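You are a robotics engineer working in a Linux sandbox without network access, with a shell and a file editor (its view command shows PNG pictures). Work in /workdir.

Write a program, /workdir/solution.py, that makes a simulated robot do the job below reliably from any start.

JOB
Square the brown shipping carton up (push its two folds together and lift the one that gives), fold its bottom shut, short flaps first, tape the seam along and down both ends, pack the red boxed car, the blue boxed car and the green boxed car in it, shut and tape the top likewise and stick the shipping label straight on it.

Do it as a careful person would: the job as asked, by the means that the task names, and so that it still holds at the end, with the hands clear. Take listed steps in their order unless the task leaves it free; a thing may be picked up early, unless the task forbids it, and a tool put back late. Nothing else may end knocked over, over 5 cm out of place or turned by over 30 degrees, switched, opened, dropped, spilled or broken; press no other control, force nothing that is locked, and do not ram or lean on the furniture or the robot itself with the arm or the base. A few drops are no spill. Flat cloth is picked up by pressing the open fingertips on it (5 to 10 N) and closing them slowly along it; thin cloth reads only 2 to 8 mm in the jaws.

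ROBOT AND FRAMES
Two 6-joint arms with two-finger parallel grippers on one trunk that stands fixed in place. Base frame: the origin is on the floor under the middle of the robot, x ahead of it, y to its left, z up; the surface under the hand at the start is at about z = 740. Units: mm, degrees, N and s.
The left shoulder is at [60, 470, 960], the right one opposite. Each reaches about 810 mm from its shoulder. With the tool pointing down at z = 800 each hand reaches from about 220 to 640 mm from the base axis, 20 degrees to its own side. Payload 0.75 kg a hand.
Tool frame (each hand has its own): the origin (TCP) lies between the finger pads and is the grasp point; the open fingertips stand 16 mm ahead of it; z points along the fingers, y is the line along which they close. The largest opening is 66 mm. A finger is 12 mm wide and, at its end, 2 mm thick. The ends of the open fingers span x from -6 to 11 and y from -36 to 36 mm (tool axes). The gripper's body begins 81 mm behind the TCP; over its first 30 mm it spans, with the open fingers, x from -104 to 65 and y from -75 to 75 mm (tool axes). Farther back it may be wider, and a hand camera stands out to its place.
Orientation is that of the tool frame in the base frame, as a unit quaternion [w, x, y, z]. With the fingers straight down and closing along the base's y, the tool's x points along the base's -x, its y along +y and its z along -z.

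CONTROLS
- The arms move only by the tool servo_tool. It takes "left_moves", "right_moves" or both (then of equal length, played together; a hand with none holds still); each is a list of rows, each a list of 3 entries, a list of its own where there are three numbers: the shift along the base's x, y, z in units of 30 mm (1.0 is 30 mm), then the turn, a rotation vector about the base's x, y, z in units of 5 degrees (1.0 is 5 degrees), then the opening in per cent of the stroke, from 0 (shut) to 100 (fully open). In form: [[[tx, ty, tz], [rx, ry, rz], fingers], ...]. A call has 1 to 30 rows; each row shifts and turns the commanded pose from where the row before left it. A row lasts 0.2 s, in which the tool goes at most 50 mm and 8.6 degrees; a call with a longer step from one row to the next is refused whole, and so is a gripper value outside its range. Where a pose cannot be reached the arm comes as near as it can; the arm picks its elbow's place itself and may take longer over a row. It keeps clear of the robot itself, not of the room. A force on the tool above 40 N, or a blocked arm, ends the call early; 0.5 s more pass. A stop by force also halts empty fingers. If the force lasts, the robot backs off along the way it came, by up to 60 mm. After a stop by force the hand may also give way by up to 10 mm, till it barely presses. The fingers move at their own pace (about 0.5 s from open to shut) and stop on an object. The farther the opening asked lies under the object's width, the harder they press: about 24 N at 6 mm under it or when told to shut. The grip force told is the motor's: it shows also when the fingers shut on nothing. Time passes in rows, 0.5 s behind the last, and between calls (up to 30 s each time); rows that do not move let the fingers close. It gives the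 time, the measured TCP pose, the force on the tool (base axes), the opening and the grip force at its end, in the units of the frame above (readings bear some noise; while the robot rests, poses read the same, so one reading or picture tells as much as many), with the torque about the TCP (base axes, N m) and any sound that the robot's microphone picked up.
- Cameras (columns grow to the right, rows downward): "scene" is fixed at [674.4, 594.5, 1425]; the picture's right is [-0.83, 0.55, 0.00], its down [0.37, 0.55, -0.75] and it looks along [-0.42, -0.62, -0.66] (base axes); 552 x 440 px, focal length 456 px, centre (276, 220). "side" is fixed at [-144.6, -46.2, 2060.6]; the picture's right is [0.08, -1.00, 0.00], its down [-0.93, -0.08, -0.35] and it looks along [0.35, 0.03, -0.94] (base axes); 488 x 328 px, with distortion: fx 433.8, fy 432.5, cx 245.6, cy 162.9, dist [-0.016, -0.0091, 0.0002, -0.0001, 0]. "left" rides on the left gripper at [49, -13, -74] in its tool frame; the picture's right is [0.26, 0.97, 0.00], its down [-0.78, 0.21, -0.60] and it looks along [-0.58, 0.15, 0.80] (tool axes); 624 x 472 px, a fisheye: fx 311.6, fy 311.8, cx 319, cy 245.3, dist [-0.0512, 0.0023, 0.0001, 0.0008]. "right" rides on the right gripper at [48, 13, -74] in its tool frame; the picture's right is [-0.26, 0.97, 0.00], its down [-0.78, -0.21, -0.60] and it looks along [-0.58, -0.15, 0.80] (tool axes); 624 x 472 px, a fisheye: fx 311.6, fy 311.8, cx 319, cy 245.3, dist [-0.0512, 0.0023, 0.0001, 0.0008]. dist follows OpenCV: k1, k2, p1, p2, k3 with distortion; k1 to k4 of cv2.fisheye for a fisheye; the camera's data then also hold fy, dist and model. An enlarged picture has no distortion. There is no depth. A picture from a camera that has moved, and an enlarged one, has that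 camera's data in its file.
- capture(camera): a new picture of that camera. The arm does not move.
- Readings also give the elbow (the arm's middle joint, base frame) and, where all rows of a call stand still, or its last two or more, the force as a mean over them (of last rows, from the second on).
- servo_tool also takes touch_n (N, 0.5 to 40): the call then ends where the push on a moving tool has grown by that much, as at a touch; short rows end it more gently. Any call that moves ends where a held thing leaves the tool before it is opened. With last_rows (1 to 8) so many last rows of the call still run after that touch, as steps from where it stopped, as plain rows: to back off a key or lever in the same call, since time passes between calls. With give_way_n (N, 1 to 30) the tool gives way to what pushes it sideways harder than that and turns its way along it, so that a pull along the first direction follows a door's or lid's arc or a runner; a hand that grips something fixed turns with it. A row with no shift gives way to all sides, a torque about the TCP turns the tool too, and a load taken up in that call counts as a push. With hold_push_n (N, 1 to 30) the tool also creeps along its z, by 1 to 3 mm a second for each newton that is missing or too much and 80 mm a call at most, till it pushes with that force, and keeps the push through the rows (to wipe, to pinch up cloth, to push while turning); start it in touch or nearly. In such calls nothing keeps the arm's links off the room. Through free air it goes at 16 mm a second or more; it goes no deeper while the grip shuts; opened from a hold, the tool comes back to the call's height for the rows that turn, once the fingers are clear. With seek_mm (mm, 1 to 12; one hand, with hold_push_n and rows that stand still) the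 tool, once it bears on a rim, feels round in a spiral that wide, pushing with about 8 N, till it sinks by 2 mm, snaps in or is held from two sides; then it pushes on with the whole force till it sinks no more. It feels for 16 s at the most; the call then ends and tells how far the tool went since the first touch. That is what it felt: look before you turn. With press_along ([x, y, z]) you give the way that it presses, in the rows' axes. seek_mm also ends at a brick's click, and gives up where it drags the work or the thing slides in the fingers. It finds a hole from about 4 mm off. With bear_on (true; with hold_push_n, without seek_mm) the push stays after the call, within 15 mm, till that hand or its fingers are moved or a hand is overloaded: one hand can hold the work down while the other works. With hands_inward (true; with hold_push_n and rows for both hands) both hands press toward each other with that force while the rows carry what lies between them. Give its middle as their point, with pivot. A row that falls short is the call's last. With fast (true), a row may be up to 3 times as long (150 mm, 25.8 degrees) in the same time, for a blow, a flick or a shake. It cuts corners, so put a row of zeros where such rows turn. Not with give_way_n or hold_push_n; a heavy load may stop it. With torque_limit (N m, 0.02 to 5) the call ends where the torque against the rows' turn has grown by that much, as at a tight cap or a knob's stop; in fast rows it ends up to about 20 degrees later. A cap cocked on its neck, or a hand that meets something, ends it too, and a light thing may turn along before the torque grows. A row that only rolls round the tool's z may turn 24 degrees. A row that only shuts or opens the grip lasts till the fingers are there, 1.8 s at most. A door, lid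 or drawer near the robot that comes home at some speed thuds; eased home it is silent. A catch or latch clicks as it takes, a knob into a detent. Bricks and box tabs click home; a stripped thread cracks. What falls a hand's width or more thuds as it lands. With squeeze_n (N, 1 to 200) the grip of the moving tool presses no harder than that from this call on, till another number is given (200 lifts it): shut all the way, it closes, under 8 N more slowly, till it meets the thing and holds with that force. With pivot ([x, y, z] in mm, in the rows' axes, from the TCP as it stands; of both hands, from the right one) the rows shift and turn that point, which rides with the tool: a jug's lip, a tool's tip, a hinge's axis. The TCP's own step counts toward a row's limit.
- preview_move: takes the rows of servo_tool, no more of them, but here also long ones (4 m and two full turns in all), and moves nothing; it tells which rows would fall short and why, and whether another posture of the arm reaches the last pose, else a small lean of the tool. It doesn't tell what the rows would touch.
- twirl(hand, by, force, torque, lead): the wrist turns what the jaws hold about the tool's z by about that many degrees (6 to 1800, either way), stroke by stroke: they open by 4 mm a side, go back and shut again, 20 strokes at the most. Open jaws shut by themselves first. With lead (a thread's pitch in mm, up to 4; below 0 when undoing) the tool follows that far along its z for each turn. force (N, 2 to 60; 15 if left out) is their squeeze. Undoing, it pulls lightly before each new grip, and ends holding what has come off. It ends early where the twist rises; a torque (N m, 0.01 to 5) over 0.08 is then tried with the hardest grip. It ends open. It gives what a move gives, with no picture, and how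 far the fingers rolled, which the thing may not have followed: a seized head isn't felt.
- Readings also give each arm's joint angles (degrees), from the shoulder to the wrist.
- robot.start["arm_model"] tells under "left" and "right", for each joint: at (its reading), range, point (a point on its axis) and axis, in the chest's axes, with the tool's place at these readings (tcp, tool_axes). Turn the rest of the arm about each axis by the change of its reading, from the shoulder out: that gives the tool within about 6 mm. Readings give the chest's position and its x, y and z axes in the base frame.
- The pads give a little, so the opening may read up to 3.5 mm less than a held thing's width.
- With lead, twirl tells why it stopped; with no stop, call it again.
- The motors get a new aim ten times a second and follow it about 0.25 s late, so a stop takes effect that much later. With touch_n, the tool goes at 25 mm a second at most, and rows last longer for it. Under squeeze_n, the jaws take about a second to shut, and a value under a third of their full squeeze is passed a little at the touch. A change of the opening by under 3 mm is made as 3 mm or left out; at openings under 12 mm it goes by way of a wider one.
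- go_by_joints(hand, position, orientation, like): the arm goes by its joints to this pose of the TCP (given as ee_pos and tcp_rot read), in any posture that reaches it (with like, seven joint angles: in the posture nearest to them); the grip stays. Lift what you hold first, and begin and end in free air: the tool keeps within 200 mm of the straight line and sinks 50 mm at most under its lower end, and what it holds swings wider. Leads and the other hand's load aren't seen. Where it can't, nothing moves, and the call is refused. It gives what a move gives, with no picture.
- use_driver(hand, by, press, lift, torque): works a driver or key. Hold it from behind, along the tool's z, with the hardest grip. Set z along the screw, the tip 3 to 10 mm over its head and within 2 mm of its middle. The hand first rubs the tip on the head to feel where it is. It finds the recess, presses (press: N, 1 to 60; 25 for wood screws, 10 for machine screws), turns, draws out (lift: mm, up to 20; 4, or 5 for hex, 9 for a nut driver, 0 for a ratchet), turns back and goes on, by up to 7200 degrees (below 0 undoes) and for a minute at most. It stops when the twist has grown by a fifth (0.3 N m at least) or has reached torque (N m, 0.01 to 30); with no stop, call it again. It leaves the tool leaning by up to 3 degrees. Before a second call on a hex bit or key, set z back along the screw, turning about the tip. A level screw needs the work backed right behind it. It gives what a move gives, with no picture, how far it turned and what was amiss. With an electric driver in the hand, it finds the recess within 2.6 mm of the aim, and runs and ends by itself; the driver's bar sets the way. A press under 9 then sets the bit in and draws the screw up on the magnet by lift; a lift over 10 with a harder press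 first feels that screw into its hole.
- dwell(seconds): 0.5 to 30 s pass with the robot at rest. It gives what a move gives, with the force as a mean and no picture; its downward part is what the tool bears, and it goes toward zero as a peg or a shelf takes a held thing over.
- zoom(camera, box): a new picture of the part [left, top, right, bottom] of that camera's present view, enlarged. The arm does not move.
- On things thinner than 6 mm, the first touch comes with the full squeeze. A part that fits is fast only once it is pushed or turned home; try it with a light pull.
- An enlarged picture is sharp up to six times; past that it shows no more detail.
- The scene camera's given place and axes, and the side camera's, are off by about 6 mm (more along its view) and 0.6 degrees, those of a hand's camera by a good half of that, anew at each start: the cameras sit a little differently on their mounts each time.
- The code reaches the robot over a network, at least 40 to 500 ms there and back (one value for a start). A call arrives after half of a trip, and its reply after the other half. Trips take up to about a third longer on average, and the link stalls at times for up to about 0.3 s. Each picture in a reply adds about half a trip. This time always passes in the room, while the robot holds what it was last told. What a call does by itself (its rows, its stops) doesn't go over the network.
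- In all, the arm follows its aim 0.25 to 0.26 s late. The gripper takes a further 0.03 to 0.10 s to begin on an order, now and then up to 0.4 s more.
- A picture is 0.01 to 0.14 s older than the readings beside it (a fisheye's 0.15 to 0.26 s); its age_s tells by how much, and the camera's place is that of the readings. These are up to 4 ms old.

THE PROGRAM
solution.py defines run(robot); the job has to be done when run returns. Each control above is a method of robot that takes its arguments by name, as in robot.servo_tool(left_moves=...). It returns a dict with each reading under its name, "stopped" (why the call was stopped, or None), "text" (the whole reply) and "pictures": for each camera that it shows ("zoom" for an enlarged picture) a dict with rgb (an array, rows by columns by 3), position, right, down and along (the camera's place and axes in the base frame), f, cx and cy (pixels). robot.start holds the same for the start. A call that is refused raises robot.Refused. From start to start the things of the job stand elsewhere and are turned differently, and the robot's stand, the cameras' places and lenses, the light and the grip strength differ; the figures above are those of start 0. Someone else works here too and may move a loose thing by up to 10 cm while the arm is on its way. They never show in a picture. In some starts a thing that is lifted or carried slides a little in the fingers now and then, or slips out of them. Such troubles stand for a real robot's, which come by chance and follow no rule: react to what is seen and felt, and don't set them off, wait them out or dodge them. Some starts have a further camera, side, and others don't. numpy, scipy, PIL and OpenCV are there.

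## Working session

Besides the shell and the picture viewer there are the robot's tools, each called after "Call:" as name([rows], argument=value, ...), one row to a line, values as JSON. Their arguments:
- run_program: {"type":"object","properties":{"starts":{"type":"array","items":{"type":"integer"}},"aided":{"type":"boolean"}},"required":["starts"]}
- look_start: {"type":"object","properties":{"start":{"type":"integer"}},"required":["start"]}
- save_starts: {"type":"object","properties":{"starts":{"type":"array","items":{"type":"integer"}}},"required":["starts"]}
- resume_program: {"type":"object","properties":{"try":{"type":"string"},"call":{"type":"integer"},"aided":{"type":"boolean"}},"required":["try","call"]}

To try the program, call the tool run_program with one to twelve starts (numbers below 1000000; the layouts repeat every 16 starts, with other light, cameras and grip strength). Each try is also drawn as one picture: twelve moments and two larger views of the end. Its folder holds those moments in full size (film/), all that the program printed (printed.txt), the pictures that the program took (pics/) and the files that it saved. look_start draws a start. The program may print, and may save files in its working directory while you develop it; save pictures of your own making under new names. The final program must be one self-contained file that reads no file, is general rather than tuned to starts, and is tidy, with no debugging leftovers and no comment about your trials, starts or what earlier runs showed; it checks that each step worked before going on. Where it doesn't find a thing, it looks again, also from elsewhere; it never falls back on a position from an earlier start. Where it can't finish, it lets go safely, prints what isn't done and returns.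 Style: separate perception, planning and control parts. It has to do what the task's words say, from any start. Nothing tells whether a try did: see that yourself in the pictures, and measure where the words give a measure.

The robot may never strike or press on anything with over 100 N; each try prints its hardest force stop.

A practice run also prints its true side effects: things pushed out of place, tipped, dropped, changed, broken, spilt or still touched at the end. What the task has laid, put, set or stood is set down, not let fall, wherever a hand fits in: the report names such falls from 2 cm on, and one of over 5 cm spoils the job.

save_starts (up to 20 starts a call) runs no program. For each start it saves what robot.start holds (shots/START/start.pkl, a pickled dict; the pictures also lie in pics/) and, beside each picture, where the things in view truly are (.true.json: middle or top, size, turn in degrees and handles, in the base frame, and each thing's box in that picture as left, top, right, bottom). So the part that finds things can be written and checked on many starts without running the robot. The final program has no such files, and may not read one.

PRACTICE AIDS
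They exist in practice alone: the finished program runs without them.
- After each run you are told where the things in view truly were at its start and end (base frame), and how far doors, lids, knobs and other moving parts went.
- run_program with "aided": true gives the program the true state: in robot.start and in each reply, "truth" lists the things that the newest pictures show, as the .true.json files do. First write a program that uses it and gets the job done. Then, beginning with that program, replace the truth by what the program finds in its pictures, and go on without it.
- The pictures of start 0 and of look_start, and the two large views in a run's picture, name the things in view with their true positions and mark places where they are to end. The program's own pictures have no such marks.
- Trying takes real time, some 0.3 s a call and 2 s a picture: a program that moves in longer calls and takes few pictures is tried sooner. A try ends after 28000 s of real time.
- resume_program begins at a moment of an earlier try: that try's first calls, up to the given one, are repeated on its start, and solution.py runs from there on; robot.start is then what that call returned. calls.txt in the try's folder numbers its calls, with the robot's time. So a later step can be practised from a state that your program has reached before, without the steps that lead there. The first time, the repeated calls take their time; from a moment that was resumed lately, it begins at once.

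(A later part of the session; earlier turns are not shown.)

```bash
cd /workdir && cat src/k_ctrl.py
```

```text
# ---------------------------------------------------------------- control

ROW_SECONDS = 0.2
STROKE = 66.0
NOTHING = np.zeros((0, 4))


class Trouble(Exception):
    """A step did not come off."""


class Arm:
    """One arm: where it truly is (pose), where it is meant to be (aim) and what it was told (sent).

    Its joints sag under gravity and stick within a dead band, so orders lead the aim by both."""

    SAG = vec(0.13, 0.143, 0.167, 0.58, 0.58, 0.58)
    GIVE = vec(0.68, 0.2, 0.19, 1.15, 0.45, 1.5)
    STICK = vec(0.14, 0.28, 0.26, 0.15, 0.15, 0.15)
    STICK_UNDER_LOAD = vec(0, 0.06, 0.03, 0.1, 0.1, 0.1)

    def __init__(self, side):
        self.side = side
        self.errors = ArmErrors(side)
        self.sent = None
        self.grip = STROKE
        self.hold()

    def read(self, reply):
        key = self.side + "_"
        self.reading = Pose(reply[key + "ee_pos"], from_quat(reply[key + "tcp_rot"]))
        self.joints = np.array(reply[key + "joint angles"], float)[[0, 1, 3, 4, 5, 6]]
        self.force = np.array(reply.get(key + "mean force", reply[key + "ft_force"]), float)
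        self.opening = float(reply[key + "opening"])
        if self.sent is None:
            self.give_in()

    @property
    def pose(self):
        return self.errors.tool(self.joints) @ arm_chain(self.side, self.joints)[2].inv() @ self.reading

    @property
    def tip(self):
        return self.pose.at(self.nose)

    def lag(self):
        """From where the nose is to where it is meant to be."""
        return self.aim.at(self.nose) - self.tip

    def hand(self, opening=None):
        """Balls that make up the hand and what it holds."""
        opening = max(self.grip, self.opening) if opening is None else opening
        return np.concatenate([hand_balls(self.side, opening), self.burden])

    def hold(self, balls=NOTHING, load=None, nose=TIP_MIDDLE):
        """Note what the hand holds: its balls, its mass and middle, and the point that does the pushing."""
        self.burden, self.load, self.nose = balls, load, nose

    def balls(self):
        return arm_balls(self.side, self.posture, self.errors, self.hand())

    def give_in(self):
        """Take the present place as the aim, as the robot does after a stop."""
        self.sent, self.aim, self.posture = self.reading, self.pose, self.joints
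        self.lean, self.trim, self.push = np.zeros(6), np.zeros(6), np.zeros(3)

    def recalibrate(self, errors):
        self.errors, self.aim = errors, errors.tool(self.posture)

    def order(self, aim, push):
        """Take on a new aim and a force to push with there; returns the pose to ask for."""
        joints = self.errors.joints(aim, self.posture)
        if joints is None:
            raise Trouble(f"the {self.side} arm cannot reach {aim.p.round()}")
        own, lever = own_weight(self.side, joints), levers(self.side, joints, self.nose)
        borne = -lever @ push
        if self.load:
            borne += levers(self.side, joints, self.load[1])[:, 2] * -9.81 * self.load[0]
        bracing = self.GIVE * (lever @ (push - self.push))
        self.lean = np.clip(self.lean + (joints - self.posture + bracing) / 0.1, -1, 1)
        self.trim = self.trim * np.exp(-np.abs(joints - self.posture).max() / 25)
        self.aim, self.posture, self.push = aim, joints, push
        stick = self.STICK + self.STICK_UNDER_LOAD * np.abs(own + borne)
        return arm_chain(self.side, joints + self.lean * stick - self.SAG * own - self.GIVE * borne + self.trim)[2]

    def compliance(self):
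        """How far (mm) the nose gives for each newton, as a matrix."""
        lever = levers(self.side, self.posture, self.nose)
        return lever.T @ (np.radians(self.GIVE)[:, None] * lever) * 1000

    def felt(self):
        """The force with which the nose pushes, from how the joints are deflected."""
        miss = self.posture - self.errors.joints(self.pose, self.posture)
        doubt = self.STICK + self.STICK_UNDER_LOAD * np.abs(own_weight(self.side, self.posture))
        bends = levers(self.side, self.posture, self.nose) * (self.GIVE / doubt)[:, None]
        return self.push + np.linalg.solve(bends.T @ bends + np.eye(3) / 400, bends.T @ (miss / doubt))

    def row(self, aim, push):
        """The row of servo_tool that heads for an aim."""
        order = self.order(aim, push)
        shift, spun = order.p - self.sent.p, to_rotvec(order.R @ self.sent.R.T)
        shift *= min(1.0, 49.0 / max(np.linalg.norm(shift), 1e-9))
        spun *= min(1.0, 8.5 / max(np.linalg.norm(spun), 1e-9))
        self.sent = moved_camera(self.sent, np.append(shift, spun))
        return [np.round(shift / 30, 6).tolist(), np.round(spun / 5, 6).tolist(), self.grip / STROKE * 100]

    def correct(self):
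        """Lead each joint further toward its aim by what it now falls short."""
        miss = np.clip(self.posture - self.errors.joints(self.pose, self.posture), -2, 2)
        astray = np.abs(miss) > 0.08
        self.trim = self.trim + np.where(astray & (self.lean * np.sign(miss) > 0.5), miss, 0)
        self.lean = np.where(astray, np.sign(miss), self.lean)


class Rig:
    """The robot's controls, in terms of true poses."""

    def __init__(self, robot):
        self.robot = robot
        self.arms = {side: Arm(side) for side in SIDES}
        self.left, self.right = self.arms["left"], self.arms["right"]
        self.table_tints = {}
        self.things = {}
        self.sounds = ""
        self.note(robot.start)

    def note(self, reply):
        self.sounds += "".join(line for line in reply.get("text", "").splitlines() if line.startswith("heard"))
        for arm in self.arms.values():
            arm.read(reply)
        return reply

    def steps(self, paths, speed, spin):
        """One aim per row for each hand, through its waypoints, the hands keeping step."""
        aims = {side: [self.arms[side].aim] for side in paths}
        for leg in range(max(len(path) for path in paths.values())):
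            ends = {side: path[min(leg, len(path) - 1)] for side, path in paths.items()}
            gaps = [aims[side][-1].gap(end) for side, end in ends.items()]
            count = max(1, int(np.ceil(max(max(mm / speed, deg / spin) for mm, deg in gaps) / ROW_SECONDS)))
            for side, end in ends.items():
                start = aims[side][-1]
                aims[side] += [start.toward(end, (k + 1) / count) for k in range(count)]
        return {side: poses[1:] for side, poses in aims.items()}

    def move(self, paths=None, grips=None, pushes=None, speed=180.0, spin=35.0, rest=0, **options):
        """Straight moves through waypoints, openings in mm, pushes in N; returns why they were stopped, or None."""
        paths = {side: [path] if isinstance(path, Pose) else list(path) for side, path in (paths or {}).items()}
        for side, grip in (grips or {}).items():
            self.arms[side].grip = float(np.clip(grip, 0, STROKE))
            paths.setdefault(side, [self.arms[side].aim])
        for side in pushes or {}:
            paths.setdefault(side, [self.arms[side].aim] * 3)
        return self.play(self.steps(paths, speed, spin), rest, pushes, **options)

    def play(self, aims, rest=0, pushes=None, **options):
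        """Send one row for each aim; each hand's push changes evenly on the way."""
        plans = {}
        for side, poses in aims.items():
            now = self.arms[side].push
            plan = list(zip(poses, np.linspace(now, (pushes or {}).get(side, now), len(poses) + 1)[1:]))
            plans[side] = plan + plan[-1:] * rest
        for first in range(0, len(next(iter(plans.values()))), 30):
            rows = {side + "_moves": [self.arms[side].row(aim, push) for aim, push in plan[first:first + 30]]
                    for side, plan in plans.items()}
            stopped = self.note(self.robot.servo_tool(**rows, **options))["stopped"]
            if stopped:
                for side in aims:
                    self.arms[side].give_in()
                return stopped
        return None

    def perform(self, steps, lag=30.0):
        """Run steps one by one; a stop, or a hand that stays far behind its aim, is trouble.

        Open fingers hold nothing, so it is no trouble where the robot stops because a thing has left them."""
        for step in steps:
            loose = all(arm.grip > 10 and not len(arm.burden) for arm in map(self.arms.get, step.hands))
            for _ in range(4):
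                stopped = self.move(step.hands, pushes=step.pushes, speed=step.speed, spin=22, rest=1)
                if not (stopped and loose and "left the tool" in stopped):
                    break
            if stopped:
                raise Trouble(stopped)
            if any(np.linalg.norm(self.arms[side].lag()) > lag for side in step.hands):
                raise Trouble("a hand strayed from its way")

    def grip(self, side, opening):
        """Work the fingers; returns the opening that they come to."""
        self.move(grips={side: opening}, rest=3)
        return self.arms[side].opening

    def dwell(self, seconds):
        self.note(self.robot.dwell(seconds=seconds))

    def settle(self, *sides, within=1.5):
        """Trim out what is left between aim and place, in free air."""
        for _ in range(3):
            astray = [arm for arm in map(self.arms.get, sides) if max(arm.aim.gap(arm.pose)) > within]
            if not astray:
                return
            for arm in astray:
                arm.correct()
            self.play({arm.side: [arm.aim] for arm in astray}, rest=1)

    def back_off(self, *sides, by=45.0):
        """End all pushing and draw hands back, against their fingers' direction and a little upward."""
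        self.move({side: self.arms[side].pose for side in sides}, pushes={side: np.zeros(3) for side in sides}, rest=1)
        ways = {side: [arm.aim.shifted(by * way) for way in (0.4 * EZ - arm.aim.z, 0.7 * EZ - 0.4 * arm.aim.z, EZ)
                       if self.room(side).follow([arm.aim.shifted(by * way)], arm.posture)]
                for side, arm in self.arms.items() if side in sides}
        if any(ways.values()):
            self.move({side: way[0] for side, way in ways.items() if way}, speed=70, rest=1)

    def room(self, side, without=(), hand=None, alone=False):
        """What an arm has to keep clear of, leaving out the things whose names begin as given."""
        arm, other = self.arms[side], self.arms[SIDES[side == "left"]]
        boxes = {name: box for name, box in {**FIXTURES, **self.things}.items() if not name.startswith(tuple(without))}
        return Room(side, arm.errors, arm.hand() if hand is None else hand, boxes, None if alone else other.balls())

    def best_posture(self, side, poses, without=(), hand=None):
        return self.room(side, without, hand, alone=True).best_posture(poses, self.arms[side].posture)

    def ease(self, steps, grips, without=("carton",)):
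        """The room (mm) that each hand, empty and so far open, has on these steps."""
        for side, grip in grips.items():
            yield self.best_posture(side, track(steps, side), without, hand_balls(side, grip))[1]

    def clearance(self, boxes, without):
        """The least distance from these blocks to other things."""
        return self.room("left", ("table", *without)).block_gaps(np.concatenate([box.balls(26) for box in boxes])).min()

    def begin(self, steps, grips, without=("carton",), pace=1.0):
        """Bring each hand to the start of the steps, in the posture from which it follows them best."""
        postures = {side: self.best_posture(side, track(steps, side), without, self.arms[side].hand(grip))[0]
                    for side, grip in grips.items()}
        if any(posture is None for posture in postures.values()):
            raise Trouble("it is out of reach")
        for number, side in enumerate(grips):
            if number == 0:
                self.make_way(side, postures[side])
            self.go(side, postures[side], grips[side], pace)
        self.settle(*grips)

    def make_way(self, side, posture):
        """Park the other arm if it is idle and stands where this one is to go."""
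        other = self.arms[SIDES[side == "left"]]
        if not other.push.any() and not len(other.burden) and self.room(side).gaps(posture)[-1] < 45:
            self.park(other.side)

    def park(self, *sides):
        for side in sides:
            self.go(side, rest_joints(side))

    def go(self, side, posture, grip=None, pace=1.0):
        """Take an arm round all known things to a posture."""
        arm = self.arms[side]
        if np.abs(posture - arm.posture).max() < 0.05 and grip in (None, arm.grip):
            return
        route = self.room(side, hand=arm.hand(max(grip or 0, arm.grip, arm.opening))).route(arm.posture, posture)
        if route is None:
            raise Trouble(f"the {side} arm finds no way")
        arm.grip = arm.grip if grip is None else grip
        stopped = self.travel(side, route, pace)
        if not stopped and np.linalg.norm(arm.lag()) > 20:
            stopped = self.swing(side, posture)
        if stopped:
            raise Trouble(f"the {side} arm was stopped on its way: {stopped}")

    def travel(self, side, route, pace=1.0):
        """Move by the joints through postures; where the wrist is nearly straight, rows won't do."""
        arm, postures = self.arms[side], []
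        arm.trim = np.zeros(6)
        route = [arm.posture] + list(np.reshape(route, (-1, 6)))
        for a, b in zip(route, route[1:]):
            probes = [arm.errors.tool(q) for q in np.linspace(a, b, 9)]
            mm, deg = 8 * np.max([p.gap(q) for p, q in zip(probes, probes[1:])], axis=0)
            count = int(max(mm / 215, deg / 38, np.abs(b - a).max() / 46) / pace / ROW_SECONDS) + 1
            postures += list(np.linspace(a, b, count + 1)[1:])
        while postures:
            bent = [q[4] * np.sign(arm.posture[4]) > WRIST_BENT for q in postures]
            count = bent.index(False) if False in bent else len(bent)
            rows, postures = [arm.errors.tool(q) for q in postures[:count]], postures[count:]
            stopped = rows and self.play({side: rows}, 0 if postures else 2, {side: np.zeros(3)})
            if postures and not stopped:
                beyond = [k for k, q in enumerate(postures) if abs(q[4]) > WRIST_BENT] or [len(postures) - 1]
                for count in beyond[:9:2]:
                    stopped = self.swing(side, postures[count])
                    if stopped != "refused":
                        break
                postures = postures[min(count + 1, len(postures) - 1):] if abs(arm.posture[4]) > WRIST_BENT else []
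            if stopped:
                return stopped
        return None

    def swing(self, side, joints):
        """Go to a posture by the joints."""
        arm, pose = self.arms[side], arm_chain(side, joints)[2]
        try:
            stopped = self.note(self.robot.go_by_joints(
                hand=side, position=pose.p.tolist(), orientation=to_quat(pose.R),
                like=np.insert(joints, 2, 0.0).tolist()))["stopped"]
        except self.robot.Refused:
            return "refused"
        arm.give_in()
        if not stopped:
            arm.sent, arm.aim, arm.posture = pose, arm.errors.tool(joints), joints
        return stopped

    def view(self, camera, picture):
        """A picture with the camera's true pose, its colour cast and what the robot itself hides of it."""
        view = View(picture)
        view.camera = camera
        if camera in self.arms:
            arm = self.arms[camera]
            view.joints = nearest_joints(camera, arm.reading, arm.joints)
            view.mount = arm.reading.inv() @ view.pose
            view.pose = arm.errors.camera(view)
        view = view.without(np.concatenate([arm_balls(side, arm.joints, arm.errors, hand_balls(side, arm.opening))
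                                            for side, arm in self.arms.items()]))
        if camera not in self.table_tints:
            self.table_tints[camera] = table_tint(view)
        view.table_tint = self.table_tints[camera]
        return view

    def look(self, camera):
        return self.view(camera, self.robot.capture(camera=camera)["pictures"][camera])
```

```bash
cd /workdir && cat src/h_plan.py
```

```text
# ---------------------------------------------------------------- planning: steps and obstacles

# A step: where each hand goes, the force with which it then pushes, and the speed.
Step = namedtuple("Step", "hands pushes speed", defaults=[None, 40.0])
# A grip: the tool before a thing, at it, and once the pads have set the thing square to them; all in the thing's frame.
Grip = namedtuple("Grip", "before at level")
CAMERA_EDGE, TIP_MIDDLE, BACK_EDGE = vec(9, 0, 17), vec(3.2, 0, 17), vec(-2.5, 0, 17)
SLACK = {side: np.zeros(3) for side in SIDES}


def reaching(point, R, nose=TIP_MIDDLE):
    """The tool pose with these axes that has its nose at a point."""
    return Pose(point - R @ nose, R)


def track(steps, side):
    return [step.hands[side] for step in steps if side in step.hands]


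def one_hand(side, poses, push=None, speed=60.0):
    return [Step({side: pose}, None if push is None else {side: push}, speed) for pose in poses]


def taking_steps(side, place, grip):
    """Up to a thing, round it and up with it."""
    return one_hand(side, [place @ grip.before, place @ grip.at, (place @ grip.level).shifted(0, 0, 100)])


def setting_steps(side, place, grip):
    pose = place @ grip.level
    return one_hand(side, [pose.shifted(0, 0, 100), pose], speed=40)


def choose(options, rate, enough=20.0):
    """Of (option, cost) pairs, the option whose least rating, less its cost, is greatest; and that rating."""
    def worth(rating):
        return min(rating, 2 * rating - 6)

    best, most = (None, -np.inf), -80.0
    for option, cost in sorted(options, key=lambda pair: pair[1]):
        least, ratings = enough, iter(rate(option))
        while worth(least) - cost > most:
            rating = next(ratings, None)
            if rating is None:
                best, most = (option, least), worth(least) - cost
            else:
                least = min(least, rating)
    return best


def stations(xs, ys, yaws, height, usual=None):
    """Level frames to choose from, with a cost for straying from the usual one, or from the first."""
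    frames = [Pose((x, y, TABLE + height), rot_z(yaw)) for x in xs for y in ys for yaw in yaws]
    return [(frame, vec(*frame.gap(usual or frames[0])) @ (1 / 25, 1 / 6)) for frame in frames]


def between(start, goal, count):
    return [start.toward(goal, share) for share in np.linspace(0, 1, count)]


def facing(carton, direction):
    """The same carton, with the seam counted from the end that suits a direction."""
    if carton.rim.x @ direction >= 0:
        return carton
    return carton._replace(rim=carton.rim @ Pose(R=rot_z(180)), flaps=np.roll(carton.flaps, 2))


def with_flaps(carton, long, angle):
    return carton._replace(flaps=np.where(np.arange(4) % 2 == long, angle, carton.flaps))


def carton_box(carton):
    """A block round the carton and its flaps."""
    angles = np.radians(carton.flaps)
    out = 74 * np.maximum(-np.sin(angles), 0) + np.tile(sheared(HALF_WALLS @ np.eye(2, 3), abs(carton.skew))[:2] + 1.5, 2)
    return Box.between(carton.rim, (-out[2], -out[3], -carton.depth), (out[0], out[1], 3 + 71 * np.cos(angles).max()))


def car_boxes(car):
    return {"box": Box(car, CAR)}


def gun_boxes(gun):
    return {"handle": Box.between(gun, (-157, -11, 0), (-20, 11, 45)),
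            "roll": Box.between(gun, (-20, -30, 0), (88, 79, 58)),
            "nose": Box.between(gun, (80, -50, 0), (152, 15, 58))}


def feeder_boxes(label):
    return {"body": Box.between(label, (-60, -36, -75), (60, 84, 0)),
            "label": Box.between(label, (-38, -57, -2), (38, -36, 0))}


def leaflet_boxes(leaflet):
    board = leaflet.turned(leaflet.x, -np.degrees(np.arctan2(*LEAFLET_TOP[1:])))
    return {"board": Box.between(board, (-215, -5, -40), (215, 110, 300)),
            "foot": Box.between(leaflet, (-215, 10, 0), (215, 200, 30))}


def dragging_steps(start, goal, spot, lean):
    """Both hands press on a level face, at a spot and opposite it, and drag the face's frame to a goal."""
    spots = {side: SIDE[side] * spot for side in SIDES}
    path = [facing_hands(frame.at(spots["left"]), frame.at(spots["right"]), lean, BACK_EDGE)
            for frame in between(start, goal, 4)]
    ways = {side: goal.at(spots[side]) - start.at(spots[side]) for side in SIDES}
    pressing = {side: -5 * EZ for side in SIDES}
    dragging = {side: 4 * way / max(np.linalg.norm(way), 15) - 5 * EZ for side, way in ways.items()}
    above = [{side: pose.shifted(0, 0, 45) for side, pose in hands.items()} for hands in (path[0], path[-1])]
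    return [Step(above[0], SLACK), Step(path[0], SLACK), Step(path[0], pressing), Step(path[0], dragging),
            *[Step(hands, dragging) for hands in path[1:]], Step(path[-1], pressing), Step(path[-1], SLACK), Step(above[1])]


# ---------------------------------------------------------------- planning: squaring

ON_FOLD, FOLD_LEAN, FINGER_WIDTH, OFF_MIDDLE = -15.0, 16.0, 11.5, 40.0
FLAT_TO_MIDDLE = Pose((SHORT / 2, 0, 9))
FLAT_SPOTS = [vec(120, 0, 0), vec(90, 0, 0), vec(105, -40, 0), vec(105, 40, 0)]
# The walls' angle, the force along the diagonal, and the left hand's lean.
GIVING = [(8, 15, 19), (16, 14.5, 22), (25, 12, 22), (35, 8, 22)]
OPENING = [(45, 6, 22), (60, 4.6, 25), (73, 3.9, 28), (85, 3.4, 31), (66, 1.8, 27), (46, 0, 22)]
# How far folded card springs back (degrees), and the moment at which the four folds yield (N mm).
SPRINGBACK, YIELDING = 44.0, 400.0
RAISINGS = [((side, dip, slant), dip / 4 + slant / 10) for side in SIDES for dip in (35, 45, 55) for slant in (10, 25)]


def facing_hands(left, right, lean, nose=CAMERA_EDGE):
    """Both hands at two points, leaning away from each other."""
    across = unit((right - left) * vec(1, 1, 0))
    return {side: reaching(point, axes_zx(turn(np.cross(EZ, across), SIDE[side] * lean) @ -EZ, -SIDE[side] * across), nose)
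            for side, point in zip(SIDES, (left, right))}


def outer_folds(flat, angle, gap=0.0, lean=FOLD_LEAN):
    """Where the fingertips meet the two folds of the lying carton; the left ones just clear the table."""
    return (flat.at(-LONG / 2 - gap, ON_FOLD, FINGER_WIDTH * heading(lean)[1]),
            flat.at(vec(LONG / 2 + gap, ON_FOLD, 3) + SHORT * rot_y(-angle)[:, 0]))


def beside_folds(flat, angle, gap, lift=0.0):
    return facing_hands(*np.add(outer_folds(flat, angle, gap), lift * EZ), FOLD_LEAN)


def pushing_folds(flat, strokes):
    """Push the two folds together and lift the right one, which gives."""
    steps = []
    for angle, force, lean in strokes:
        left, right = outer_folds(flat, angle, 0, lean)
        hands = {**facing_hands(left, right, lean), "right": facing_hands(left, right, FOLD_LEAN)["right"]}
        push = force * unit(right - left)
        steps.append(Step(hands, {"left": (push @ flat.x) * flat.x - force / 5 * EZ, "right": 0.5 * EZ - push}, 30))
    return steps


def feeling_steps(flat):
    """Come down beside the flat carton's folds till the fingertips bear on the table."""
    over, near, on = (beside_folds(flat, 0, 6, lift) for lift in (50, 25, 0))
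    return [Step(over), Step(near), Step(on, None, 30), Step(on, {side: -6 * EZ for side in SIDES})]


def opening_steps(flat, angle, place):
    """Come to the folds and make them give; slide the carton to a place, open it wide, and come away."""
    return ([Step(beside_folds(flat, angle, 6), SLACK), Step(beside_folds(flat, angle, -2), None, 15)]
            + pushing_folds(flat, [(angle, 11, FOLD_LEAN)] + [stroke for stroke in GIVING if stroke[0] > angle]),
            pushing_folds(place, OPENING) + [Step(beside_folds(place, 41, 12, lift), SLACK) for lift in (8, 60)])


def lifted(steps, lifts):
    return [step._replace(hands={side: pose.shifted(0, 0, lifts[side]) for side, pose in step.hands.items()})
            for step in steps]


def wall_frame(tube, number):
    """A frame in the middle of a flap's crease, x along the crease and z up the flap."""
    along = sheared(heading(90 * number + 90), tube.skew)
    return tube.rim @ Pose(sheared(CREASES[number] * vec(1, 1, 0), tube.skew), axes_zx(EZ, along))


def tipped(tube, tip):
    """The lying carton, tipped up over its far edge."""
    edge = tube.rim.at(sheared(vec(0, -HALF_WALLS[1], -RIM_ON_FLAPS), tube.skew))
    return tube._replace(rim=tube.rim.turned(tube.rim.x, -tip, about=edge))


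def raising_steps(tube, place, side, dip, slant):
    """A dipping hand hooks the lying carton's upper flap and lifts; it pinches the flap and hangs the carton upright."""
    pinch = reaching(vec(45, 0, 42), axes_zx(rot_y(-SIDE[side] * slant) @ -EZ, -SIDE[side] * EX))
    hooking = [wall_frame(tipped(tube, tip), 1) @ pinch.shifted(0, -20, 0).turned(EX, askew, about=74 * EZ)
               for tip, askew in ((0, dip), (6, dip - 12), (16, dip / 2), (32, 0))]
    first, last = (wall_frame(each, 1) @ pinch for each in (tipped(tube, 32), tube._replace(rim=place)))
    carrying = [first.toward(last, share).shifted(0, 0, lift) for share, lift in ((0, 0), (0.2, 45), (0.6, 60), (1, 30), (1, 0))]
    return (one_hand(side, [hooking[0].advanced(-50)] + hooking, speed=40),
            one_hand(side, carrying + [last.advanced(-50)]))


def bending_steps(tube, past):
    """Both hands go round the standing carton's short flaps by its blunt corners, pull it past square, and come away."""
    sense, start = np.copysign(1, tube.skew), abs(tube.skew)

    def step(skew, strain=0.0, inward=0.0, back=0.0):
        hands = {side: wall_frame(tube._replace(skew=sense * skew), number) @ Pose(inward * EY, turn(EX, 11))
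                 @ reaching(vec(-sense * OFF_MIDDLE, 0, 42 + back), axes_zx(-EZ, -SIDE[side] * EX))
                 for side, number in zip(SIDES, (2, 0))}
        apart = hands["right"].at(TIP_MIDDLE) - hands["left"].at(TIP_MIDDLE)
        pull = apart * min(strain / SPRINGBACK, 1) * YIELDING / (2 * OFF_MIDDLE * LONG * heading(skew)[0])
        return Step(hands, {"left": -pull, "right": pull})

    return ([step(start, 0, 7, 55), step(start, 0, 7), step(start)],
            [step(skew, start - skew) for skew in np.linspace(start, -past, 7)[1:]]
            + [step(-share * past, share * past) for share in (0.6, 0.3, 0)], [step(0, 0, 7), step(0, 0, 7, 55)])


# ---------------------------------------------------------------- planning: flaps

class Flap:
    """One flap, by its crease and the level direction that leads out of the carton there."""

    def __init__(self, rim, number):
        self.out, self.crease = rim.R @ heading(90 * number), rim.at(CREASES[number])
        self.along = np.cross(EZ, self.out)

    def inward(self, angle):
        """The direction in which the flap is pushed shut."""
        return turn(self.along, -angle) @ -self.out

    def face(self, angle, radius):
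        """A point on the outer face."""
        return self.crease + turn(self.along, -angle) @ EZ * radius - 1.9 * self.inward(angle)

    def hand(self, angle, radius, lean, camera_out=False):
        """The pose in which a hand that leans outward has its fingertips on the flap."""
        R = axes_zx(turn(self.along, lean) @ -EZ, (EZ - self.out) * (-1 if camera_out else 1))
        rocked = 5.8 * abs(np.sin(np.radians(90 - angle - lean)))
        return reaching(self.face(angle, radius), rot_z(20) @ R if camera_out else R).advanced(-rocked)


def folding_steps(rim, long, strokes, speed=40.0):
    """Both hands fold two facing flaps; a stroke is an angle, a radius, the hands' lean and a force."""
    flaps = {"left": Flap(rim, 1 if long else 2), "right": Flap(rim, 3 if long else 0)}
    return [Step({side: flap.hand(angle, radius, lean, long and side == "right") for side, flap in flaps.items()},
                 {side: force * flap.inward(angle) for side, flap in flaps.items()}, speed)
            for angle, radius, lean, force in strokes]


def short_flap_steps(rim, angle=0.0):
    """Fold the short flaps well past shut, so that they stay down; and come away."""
    away = folding_steps(rim, False, [(100, 31, 29, 4), (50, 40, 29, 0)], 60)
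    away.append(Step({side: pose.advanced(-70) for side, pose in away[-1].hands.items()}, SLACK, 120))
    return folding_steps(rim, False, [(angle - 16, 55, 80, 0), (angle, 55, 80, 0), (8, 55, 76, 5), (20, 55, 66, 5),
                                      (40, 53, 48, 5), (65, 46, 32, 5.5), (92, 33, 29, 7.5), (114, 30, 29, 9),
                                      (138, 29, 28, 11)]), away


def long_flap_steps(rim, angle=0.0):
    """Bring the long flaps to where they bear on the short ones; shut them from there; and come away."""
    away = folding_steps(rim, True, [(50, 55, 50, 0), (25, 70, 50, 0)], 60)
    away.append(Step({side: pose.advanced(-40) for side, pose in away[-1].hands.items()}, SLACK, 100))
    return (folding_steps(rim, True, [(angle - 18, 60, 80, 0), (angle, 60, 80, 0), (angle / 2 + 2, 60, 80, 4),
                                      (8, 60, 78, 5), (17, 60, 72, 7), (21, 60, 70, 11), (24, 60, 70, 14)], 20),
            folding_steps(rim, True, [(35, 60, 58, 8), (50, 58, 52, 7), (70, 55, 50, 7), (90, 50, 50, 8)], 30), away)


def spreading_steps(rim):
    """Bend both long flaps outward from inside."""
    flaps = {"left": Flap(rim, 1), "right": Flap(rim, 3)}
    return [Step({side: reaching(flap.face(angle, radius) + (3.8 + gap) * flap.inward(angle),
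                                 axes_zx(turn(flap.along, lean) @ -EZ, -flap.out), BACK_EDGE)
                  for side, flap in flaps.items()},
                 {side: -force * flap.inward(angle) for side, flap in flaps.items()})
            for angle, radius, lean, gap, force in ((0, 92, 14, 20, 0), (0, 58, 14, 20, 0), (8, 58, 14, 0, 0),
                                                    (0, 58, 14, 0, 5), (-20, 58, 16, 0, 6), (-45, 58, 25, 0, 6),
                                                    (-15, 60, 14, 12, 0), (-10, 100, 14, 10, 0))]


FLAP_PINCHES = [((lean, camera), abs(lean - 12) / 6) for lean in (0, 12, 24) for camera in (1, -1)]


def sliding_steps(carton, goal, lean, camera):
    """The right hand pinches the near long flap and slides the carton to a goal, from and to free air."""
    flap, angle = Flap(carton.rim @ Pose(sheared(CREASES[3], carton.skew) - CREASES[3]), 3), carton.flaps[3]
    up = turn(flap.along, -angle) @ EZ
    grip = reaching(flap.crease + up * 48, axes_zx(turn(flap.inward(angle), lean) @ -up, camera * carton.rim.x))
    path = [rim @ carton.rim.inv() @ grip for rim in between(carton.rim, goal, 5)]
    return one_hand("right", [grip.advanced(-50)] + path + [path[-1].advanced(-50)])


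# ---------------------------------------------------------------- planning: turning the carton over
#
# The body is a frame in the middle between the walls, x along the seam and z toward the end that is still open.

BODY_CORNERS = np.array([(x, y, z) for x in (-HALF_WALLS[0], HALF_WALLS[0]) for y in (-HALF_WALLS[1], HALF_WALLS[1])
                         for z in (-55.2, 126.4)])


def set_on_table(body, height=0.0):
    return body.shifted(0, 0, TABLE + height - body.at(BODY_CORNERS)[:, 2].min())


def open_carton(body):
    return Carton(body @ BODY_TO_RIM, RIM_ON_BOTTOM, np.zeros(4))


def quarter_turn(body, goal, spot, last_lean):
    """Both hands press the long walls at one spot and roll the carton over by a right angle."""
    camera, steps = goal.R.T @ -EZ, []
    rolling = [(share, 20, 0, 8, 70) for share in np.linspace(0, 1, 7)]
    for share, height, gap, force, speed in [(0, 0, 25, 0, 40), (0, 0, 0, 0, 40), (0, 0, 0, 8, 40), *rolling,
                                             (1, -2, 0, 7, 30), (1, -2, 0, 0, 30), (1, 5, 25, 0, 40)]:
        R = body.toward(goal, share).R
        carried = set_on_table(Pose((1 - share) * body.at(spot) + share * goal.at(spot) - R @ spot, R), height)
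        lean, hands, pushes = last_lean * max(0.0, 4 * share - 3), {}, {}
        for side in SIDES:
            inward = SIDE[side] * np.sign(body.y[1]) * carried.y
            hands[side] = reaching(carried.at(spot) - inward * (HALF_WALLS[1] + gap + 0.1 * lean),
                                   axes_zx(turn(np.cross(EZ, inward), lean) @ inward, R @ camera))
            pushes[side] = force * inward + 0.6 * EZ * (height > 10)
        steps.append(Step(hands, pushes, speed))
    return steps


def turning_over(body, station, sense):
    """The body on its side and on its bottom at the station, each with the spot that is pressed and the lean."""
    axis = station.y * np.sign(station.y @ body.y)
    down = np.column_stack([np.cross(axis, -EZ), axis, -EZ])
    lying, upright = (set_on_table(Pose(station.p, turn(station.y, sense * angle) @ down)) for angle in (90, 180))
    along = 45 * np.sign(lying.x[2])
    return (lying, vec(along, 0, -21), 0), (upright, vec(along, 0, 37), 12)


# ---------------------------------------------------------------- planning: taping

ROLLER, ROLLER_RADIUS, PINCH = vec(138, -37, 29), 12.5, vec(-41, 0, 20)
ON_WALL, ON_TOP = HALF_WALLS[0] + ROLLER_RADIUS, 1.9 + ROLLER_RADIUS
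GUN_BALLS = np.concatenate([
    Box.between(Pose(), (-157, -11, 14), (-27, 11, 44)).balls(), Box.between(Pose(), (-5, -15, 0), (75, 65, 58)).balls(30),
    [(*(vec(34, 25, z) + 39 * heading(a)), 15) for a in range(0, 360, 30) for z in (14, 44)],
    [(x, y, z, r) for x, y, r in ((138, -37, 12.5), (126, -15, 10), (103, -5, 14)) for z in (10, 29, 48)]])
GUN_GRIP = reaching(vec(-35, 0, 13), axes_zx(rot_y(-35) @ -EZ, EX))
# Once lifted, the gun's nose sinks between the pads.
HANGING_GUN = GUN_GRIP.inv() @ Pose(PINCH, rot_y(19)) @ Pose(-PINCH)
GUN_OPENING = 50
GUN_GRIPS = [(Grip(at.shifted(turn(EX, roll) @ EZ * 60), at, GUN_GRIP), abs(roll) / 1.5)
             for roll in (0, -9, 9, -18, 18, -27, 27)
             for at in [GUN_GRIP.turned(EX, roll, vec(0, 0, 25)).shifted(0, 0, max(0, abs(roll) - 18) / 3)]]


def gun_steps(rim, held, strokes, left=None):
    """A stroke gives the roller's place along the seam and over the rim, the gun's slope, and the push."""
    steps = []
    for along, height, slope, ahead, up in strokes:
        R = axes_zx(-rim.y, turn(rim.y, slope) @ rim.x)
        gun = Pose(rim.at(along, 0, height) - R @ ROLLER, R)
        pushes = {"right": up * EZ - ahead * rim.x, **({} if left is None else {"left": left})}
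        steps.append(Step({"right": gun @ held.inv()}, pushes, 25))
    return steps


BEFORE_WALL = [(140, -10, 97, 0, 0), (132, -46, 99, 0, 0)]
UP_WALL = [(ON_WALL, -46, 99, 7, 0), (ON_WALL, -25, 96, 7, 2), (ON_WALL, -4, 93, 7, 2), (ON_WALL, -1, 92, 2.5, 2)]
ONTO_TOP = [(ON_WALL, 0, 90, 2.5, 2), (115, 10, 88, 2, 2), (110, 18, 86, 2, 2), (93, 18, 84, 2, 1),
            (93, ON_TOP, 82, 1.5, -9), (45, ON_TOP, 78, 1.5, -10), (45, ON_TOP, 78, 0.5, -10)]
ALONG_TOP = [(-20, ON_TOP, 56, 1.2, -10)]
TO_THE_EDGE = [(-82, ON_TOP, 45, 1, -9), (-100, ON_TOP, 42, 1, -5), (-112, 11, 40, 1, -4), (-122, 2, 38, 1, -3),
               (-124, -8, 37, 1, -2)]
DOWN_WALL = [(-ON_WALL, -8, 37, -7, -2), (-ON_WALL, -40, 37, -7, -2)]
TEAR_OFF = [(-121, -40, 40, 0, 0), (-150, -15, 47, 0, 0), (-160, 25, 62, 0, 0), (-166, 62, 68, 0, 0)]
WHOLE_STROKE = BEFORE_WALL + UP_WALL + ONTO_TOP + ALONG_TOP + TO_THE_EDGE + DOWN_WALL + TEAR_OFF


def over_both_flaps(rim, height, along=-55.0, across=0.0, lean=18.0):
    """The left hand, fingertips spread across the seam."""
    return reaching(rim.at(along, across, height), axes_zx(turn(rim.y, -lean) @ -EZ, -rim.x))


def behind_the_gun(rim, height):
    """The left hand, shut, on the far flap beside the tape."""
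    return reaching(rim.at(50, 55, height), axes_zx(turn(rim.R @ heading(210), 22) @ -EZ, -rim.y))


# ---------------------------------------------------------------- planning: packing
#
# A car's frame lies in the middle of its box, x along it. The hand takes it by one end and leans over the other,
# which keeps the hand's body between the flaps.

FLOOR = TABLE + 7.6
BERTHS = ((61.0, 31.0), (-61.0, -31.0), (0.0, 0.0))


def car_grips(holds, rolls):
    """Grips from either end; a hold is a place along the car and the hand's lean along it."""
    grips = []
    for end, (along, lean), roll in product((0, 180), holds, rolls):
        level = Pose(R=rot_z(end)) @ reaching(vec(along, 0, CAR[2] / 2 - 19), axes_zx(rot_y(lean) @ -EZ, EX))
        at = level.turned(EX, roll, about=10 * EZ)
        grips.append((Grip(at.advanced(-60), at, level), abs(roll) / 1.5 + abs(lean) / 15))
    return grips


PACKING_GRIPS = car_grips([(-38, 28)], (0, -12, 12))
SHIFTING_GRIPS = car_grips([(0, 0), (10, 25), (-10, -25), (35, 45), (-35, -40)], (0, -18, 18))


def berth(rim, size, number, height):
    """Where a car is let go: across the carton, and at its ends rolled so that the hand leans to the middle."""
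    along, roll = BERTHS[number]
    R = turn(rim.y, -roll) @ rim.R @ rot_z(90)
    return Pose(vec(*rim.at(along, 0, 0)[:2], FLOOR + height + np.abs(R[2]) @ size / 2), R)


def packing_steps(carton, size, number, held):
    """Over the carton, inside it, and down; the last car stops short so that the fingers open above the others."""
    rim = facing(carton, heading(45)).rim
    return one_hand("left", [berth(rim, size, number, height) @ held.inv() for height in (195, 70, 9 * (number == 2))])


# ---------------------------------------------------------------- planning: the label

LABEL_BALLS = Box.between(Pose(), (-38, -57, -24), (38, 57, 2)).balls()
LABEL_PINCH, LABEL_DROOP, LABEL_ACROSS = vec(0, -43, 0), 14.0, -31.0
TOP_SPOTS = [vec(72, -48, 0), vec(82, -20, 0)]
DABS = (-30, -48, -12, 4, 20, 35, 49)


def label_hand(pitch, slant, camera):
    """The hand at the label's free end, dipping by pitch and turned by slant in the plane of its pads."""
    plane = turn(EX, -pitch)
    return reaching(LABEL_PINCH, axes_zy(plane @ heading(90 - slant), -camera * plane[:, 2]))


def label_grips(slant, camera):
    poses = {pitch: label_hand(pitch, slant, camera) for pitch in (33, 27, 37, 41, 46)}
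    return [(Grip(pose.shifted(0, -32, 0), pose, pose), abs(pitch - 33) / 4) for pitch, pose in poses.items()]


def drooping(label):
    return label @ Pose(LABEL_PINCH, turn(EX, -LABEL_DROOP)) @ Pose(-LABEL_PINCH)


def label_seat(rim):
    """Where the label goes: lengthwise on one long flap, between the seam and the edge."""
    return rim @ Pose((0, LABEL_ACROSS, 2.2), rot_z(90))


def laying_steps(seat, held, pitch=17.0):
    """The hanging far edge touches first; the hand then sinks and draws back, which unrolls the label."""
    touch, poses = 100 * np.sin(np.radians(pitch + LABEL_DROOP)), []
    for height in (touch + 45, touch + 12, 0.8 * touch, 0.5 * touch, 12):
        pinch = seat.at(0, 57 - np.sqrt(100 ** 2 - min(height, touch) ** 2), height)
        R = turn(seat.x, -pitch) @ seat.R
        poses.append(Pose(pinch - R @ LABEL_PINCH, R) @ held.inv())
    return one_hand("right", poses, speed=30)


def leaving_steps(seat, hand):
    """Draw the open fingers off the label's end."""
    away = hand.shifted(-43 * seat.y)
    return one_hand("right", [away], speed=25) + one_hand("right", [away.shifted(0, 0, 50)])


def on_label(rim, along, height):
    return over_both_flaps(rim, 2.2 + height, along, LABEL_ACROSS, 25.0)


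def dabbing_steps(rim, along):
    """The left hand presses the label down at one place, and lifts."""
    above, on = on_label(rim, along, 18), on_label(rim, along, 0)
    return one_hand("left", [above, on], np.zeros(3), 50) + one_hand("left", [on], -8 * EZ) + one_hand("left", [above], np.zeros(3))
```

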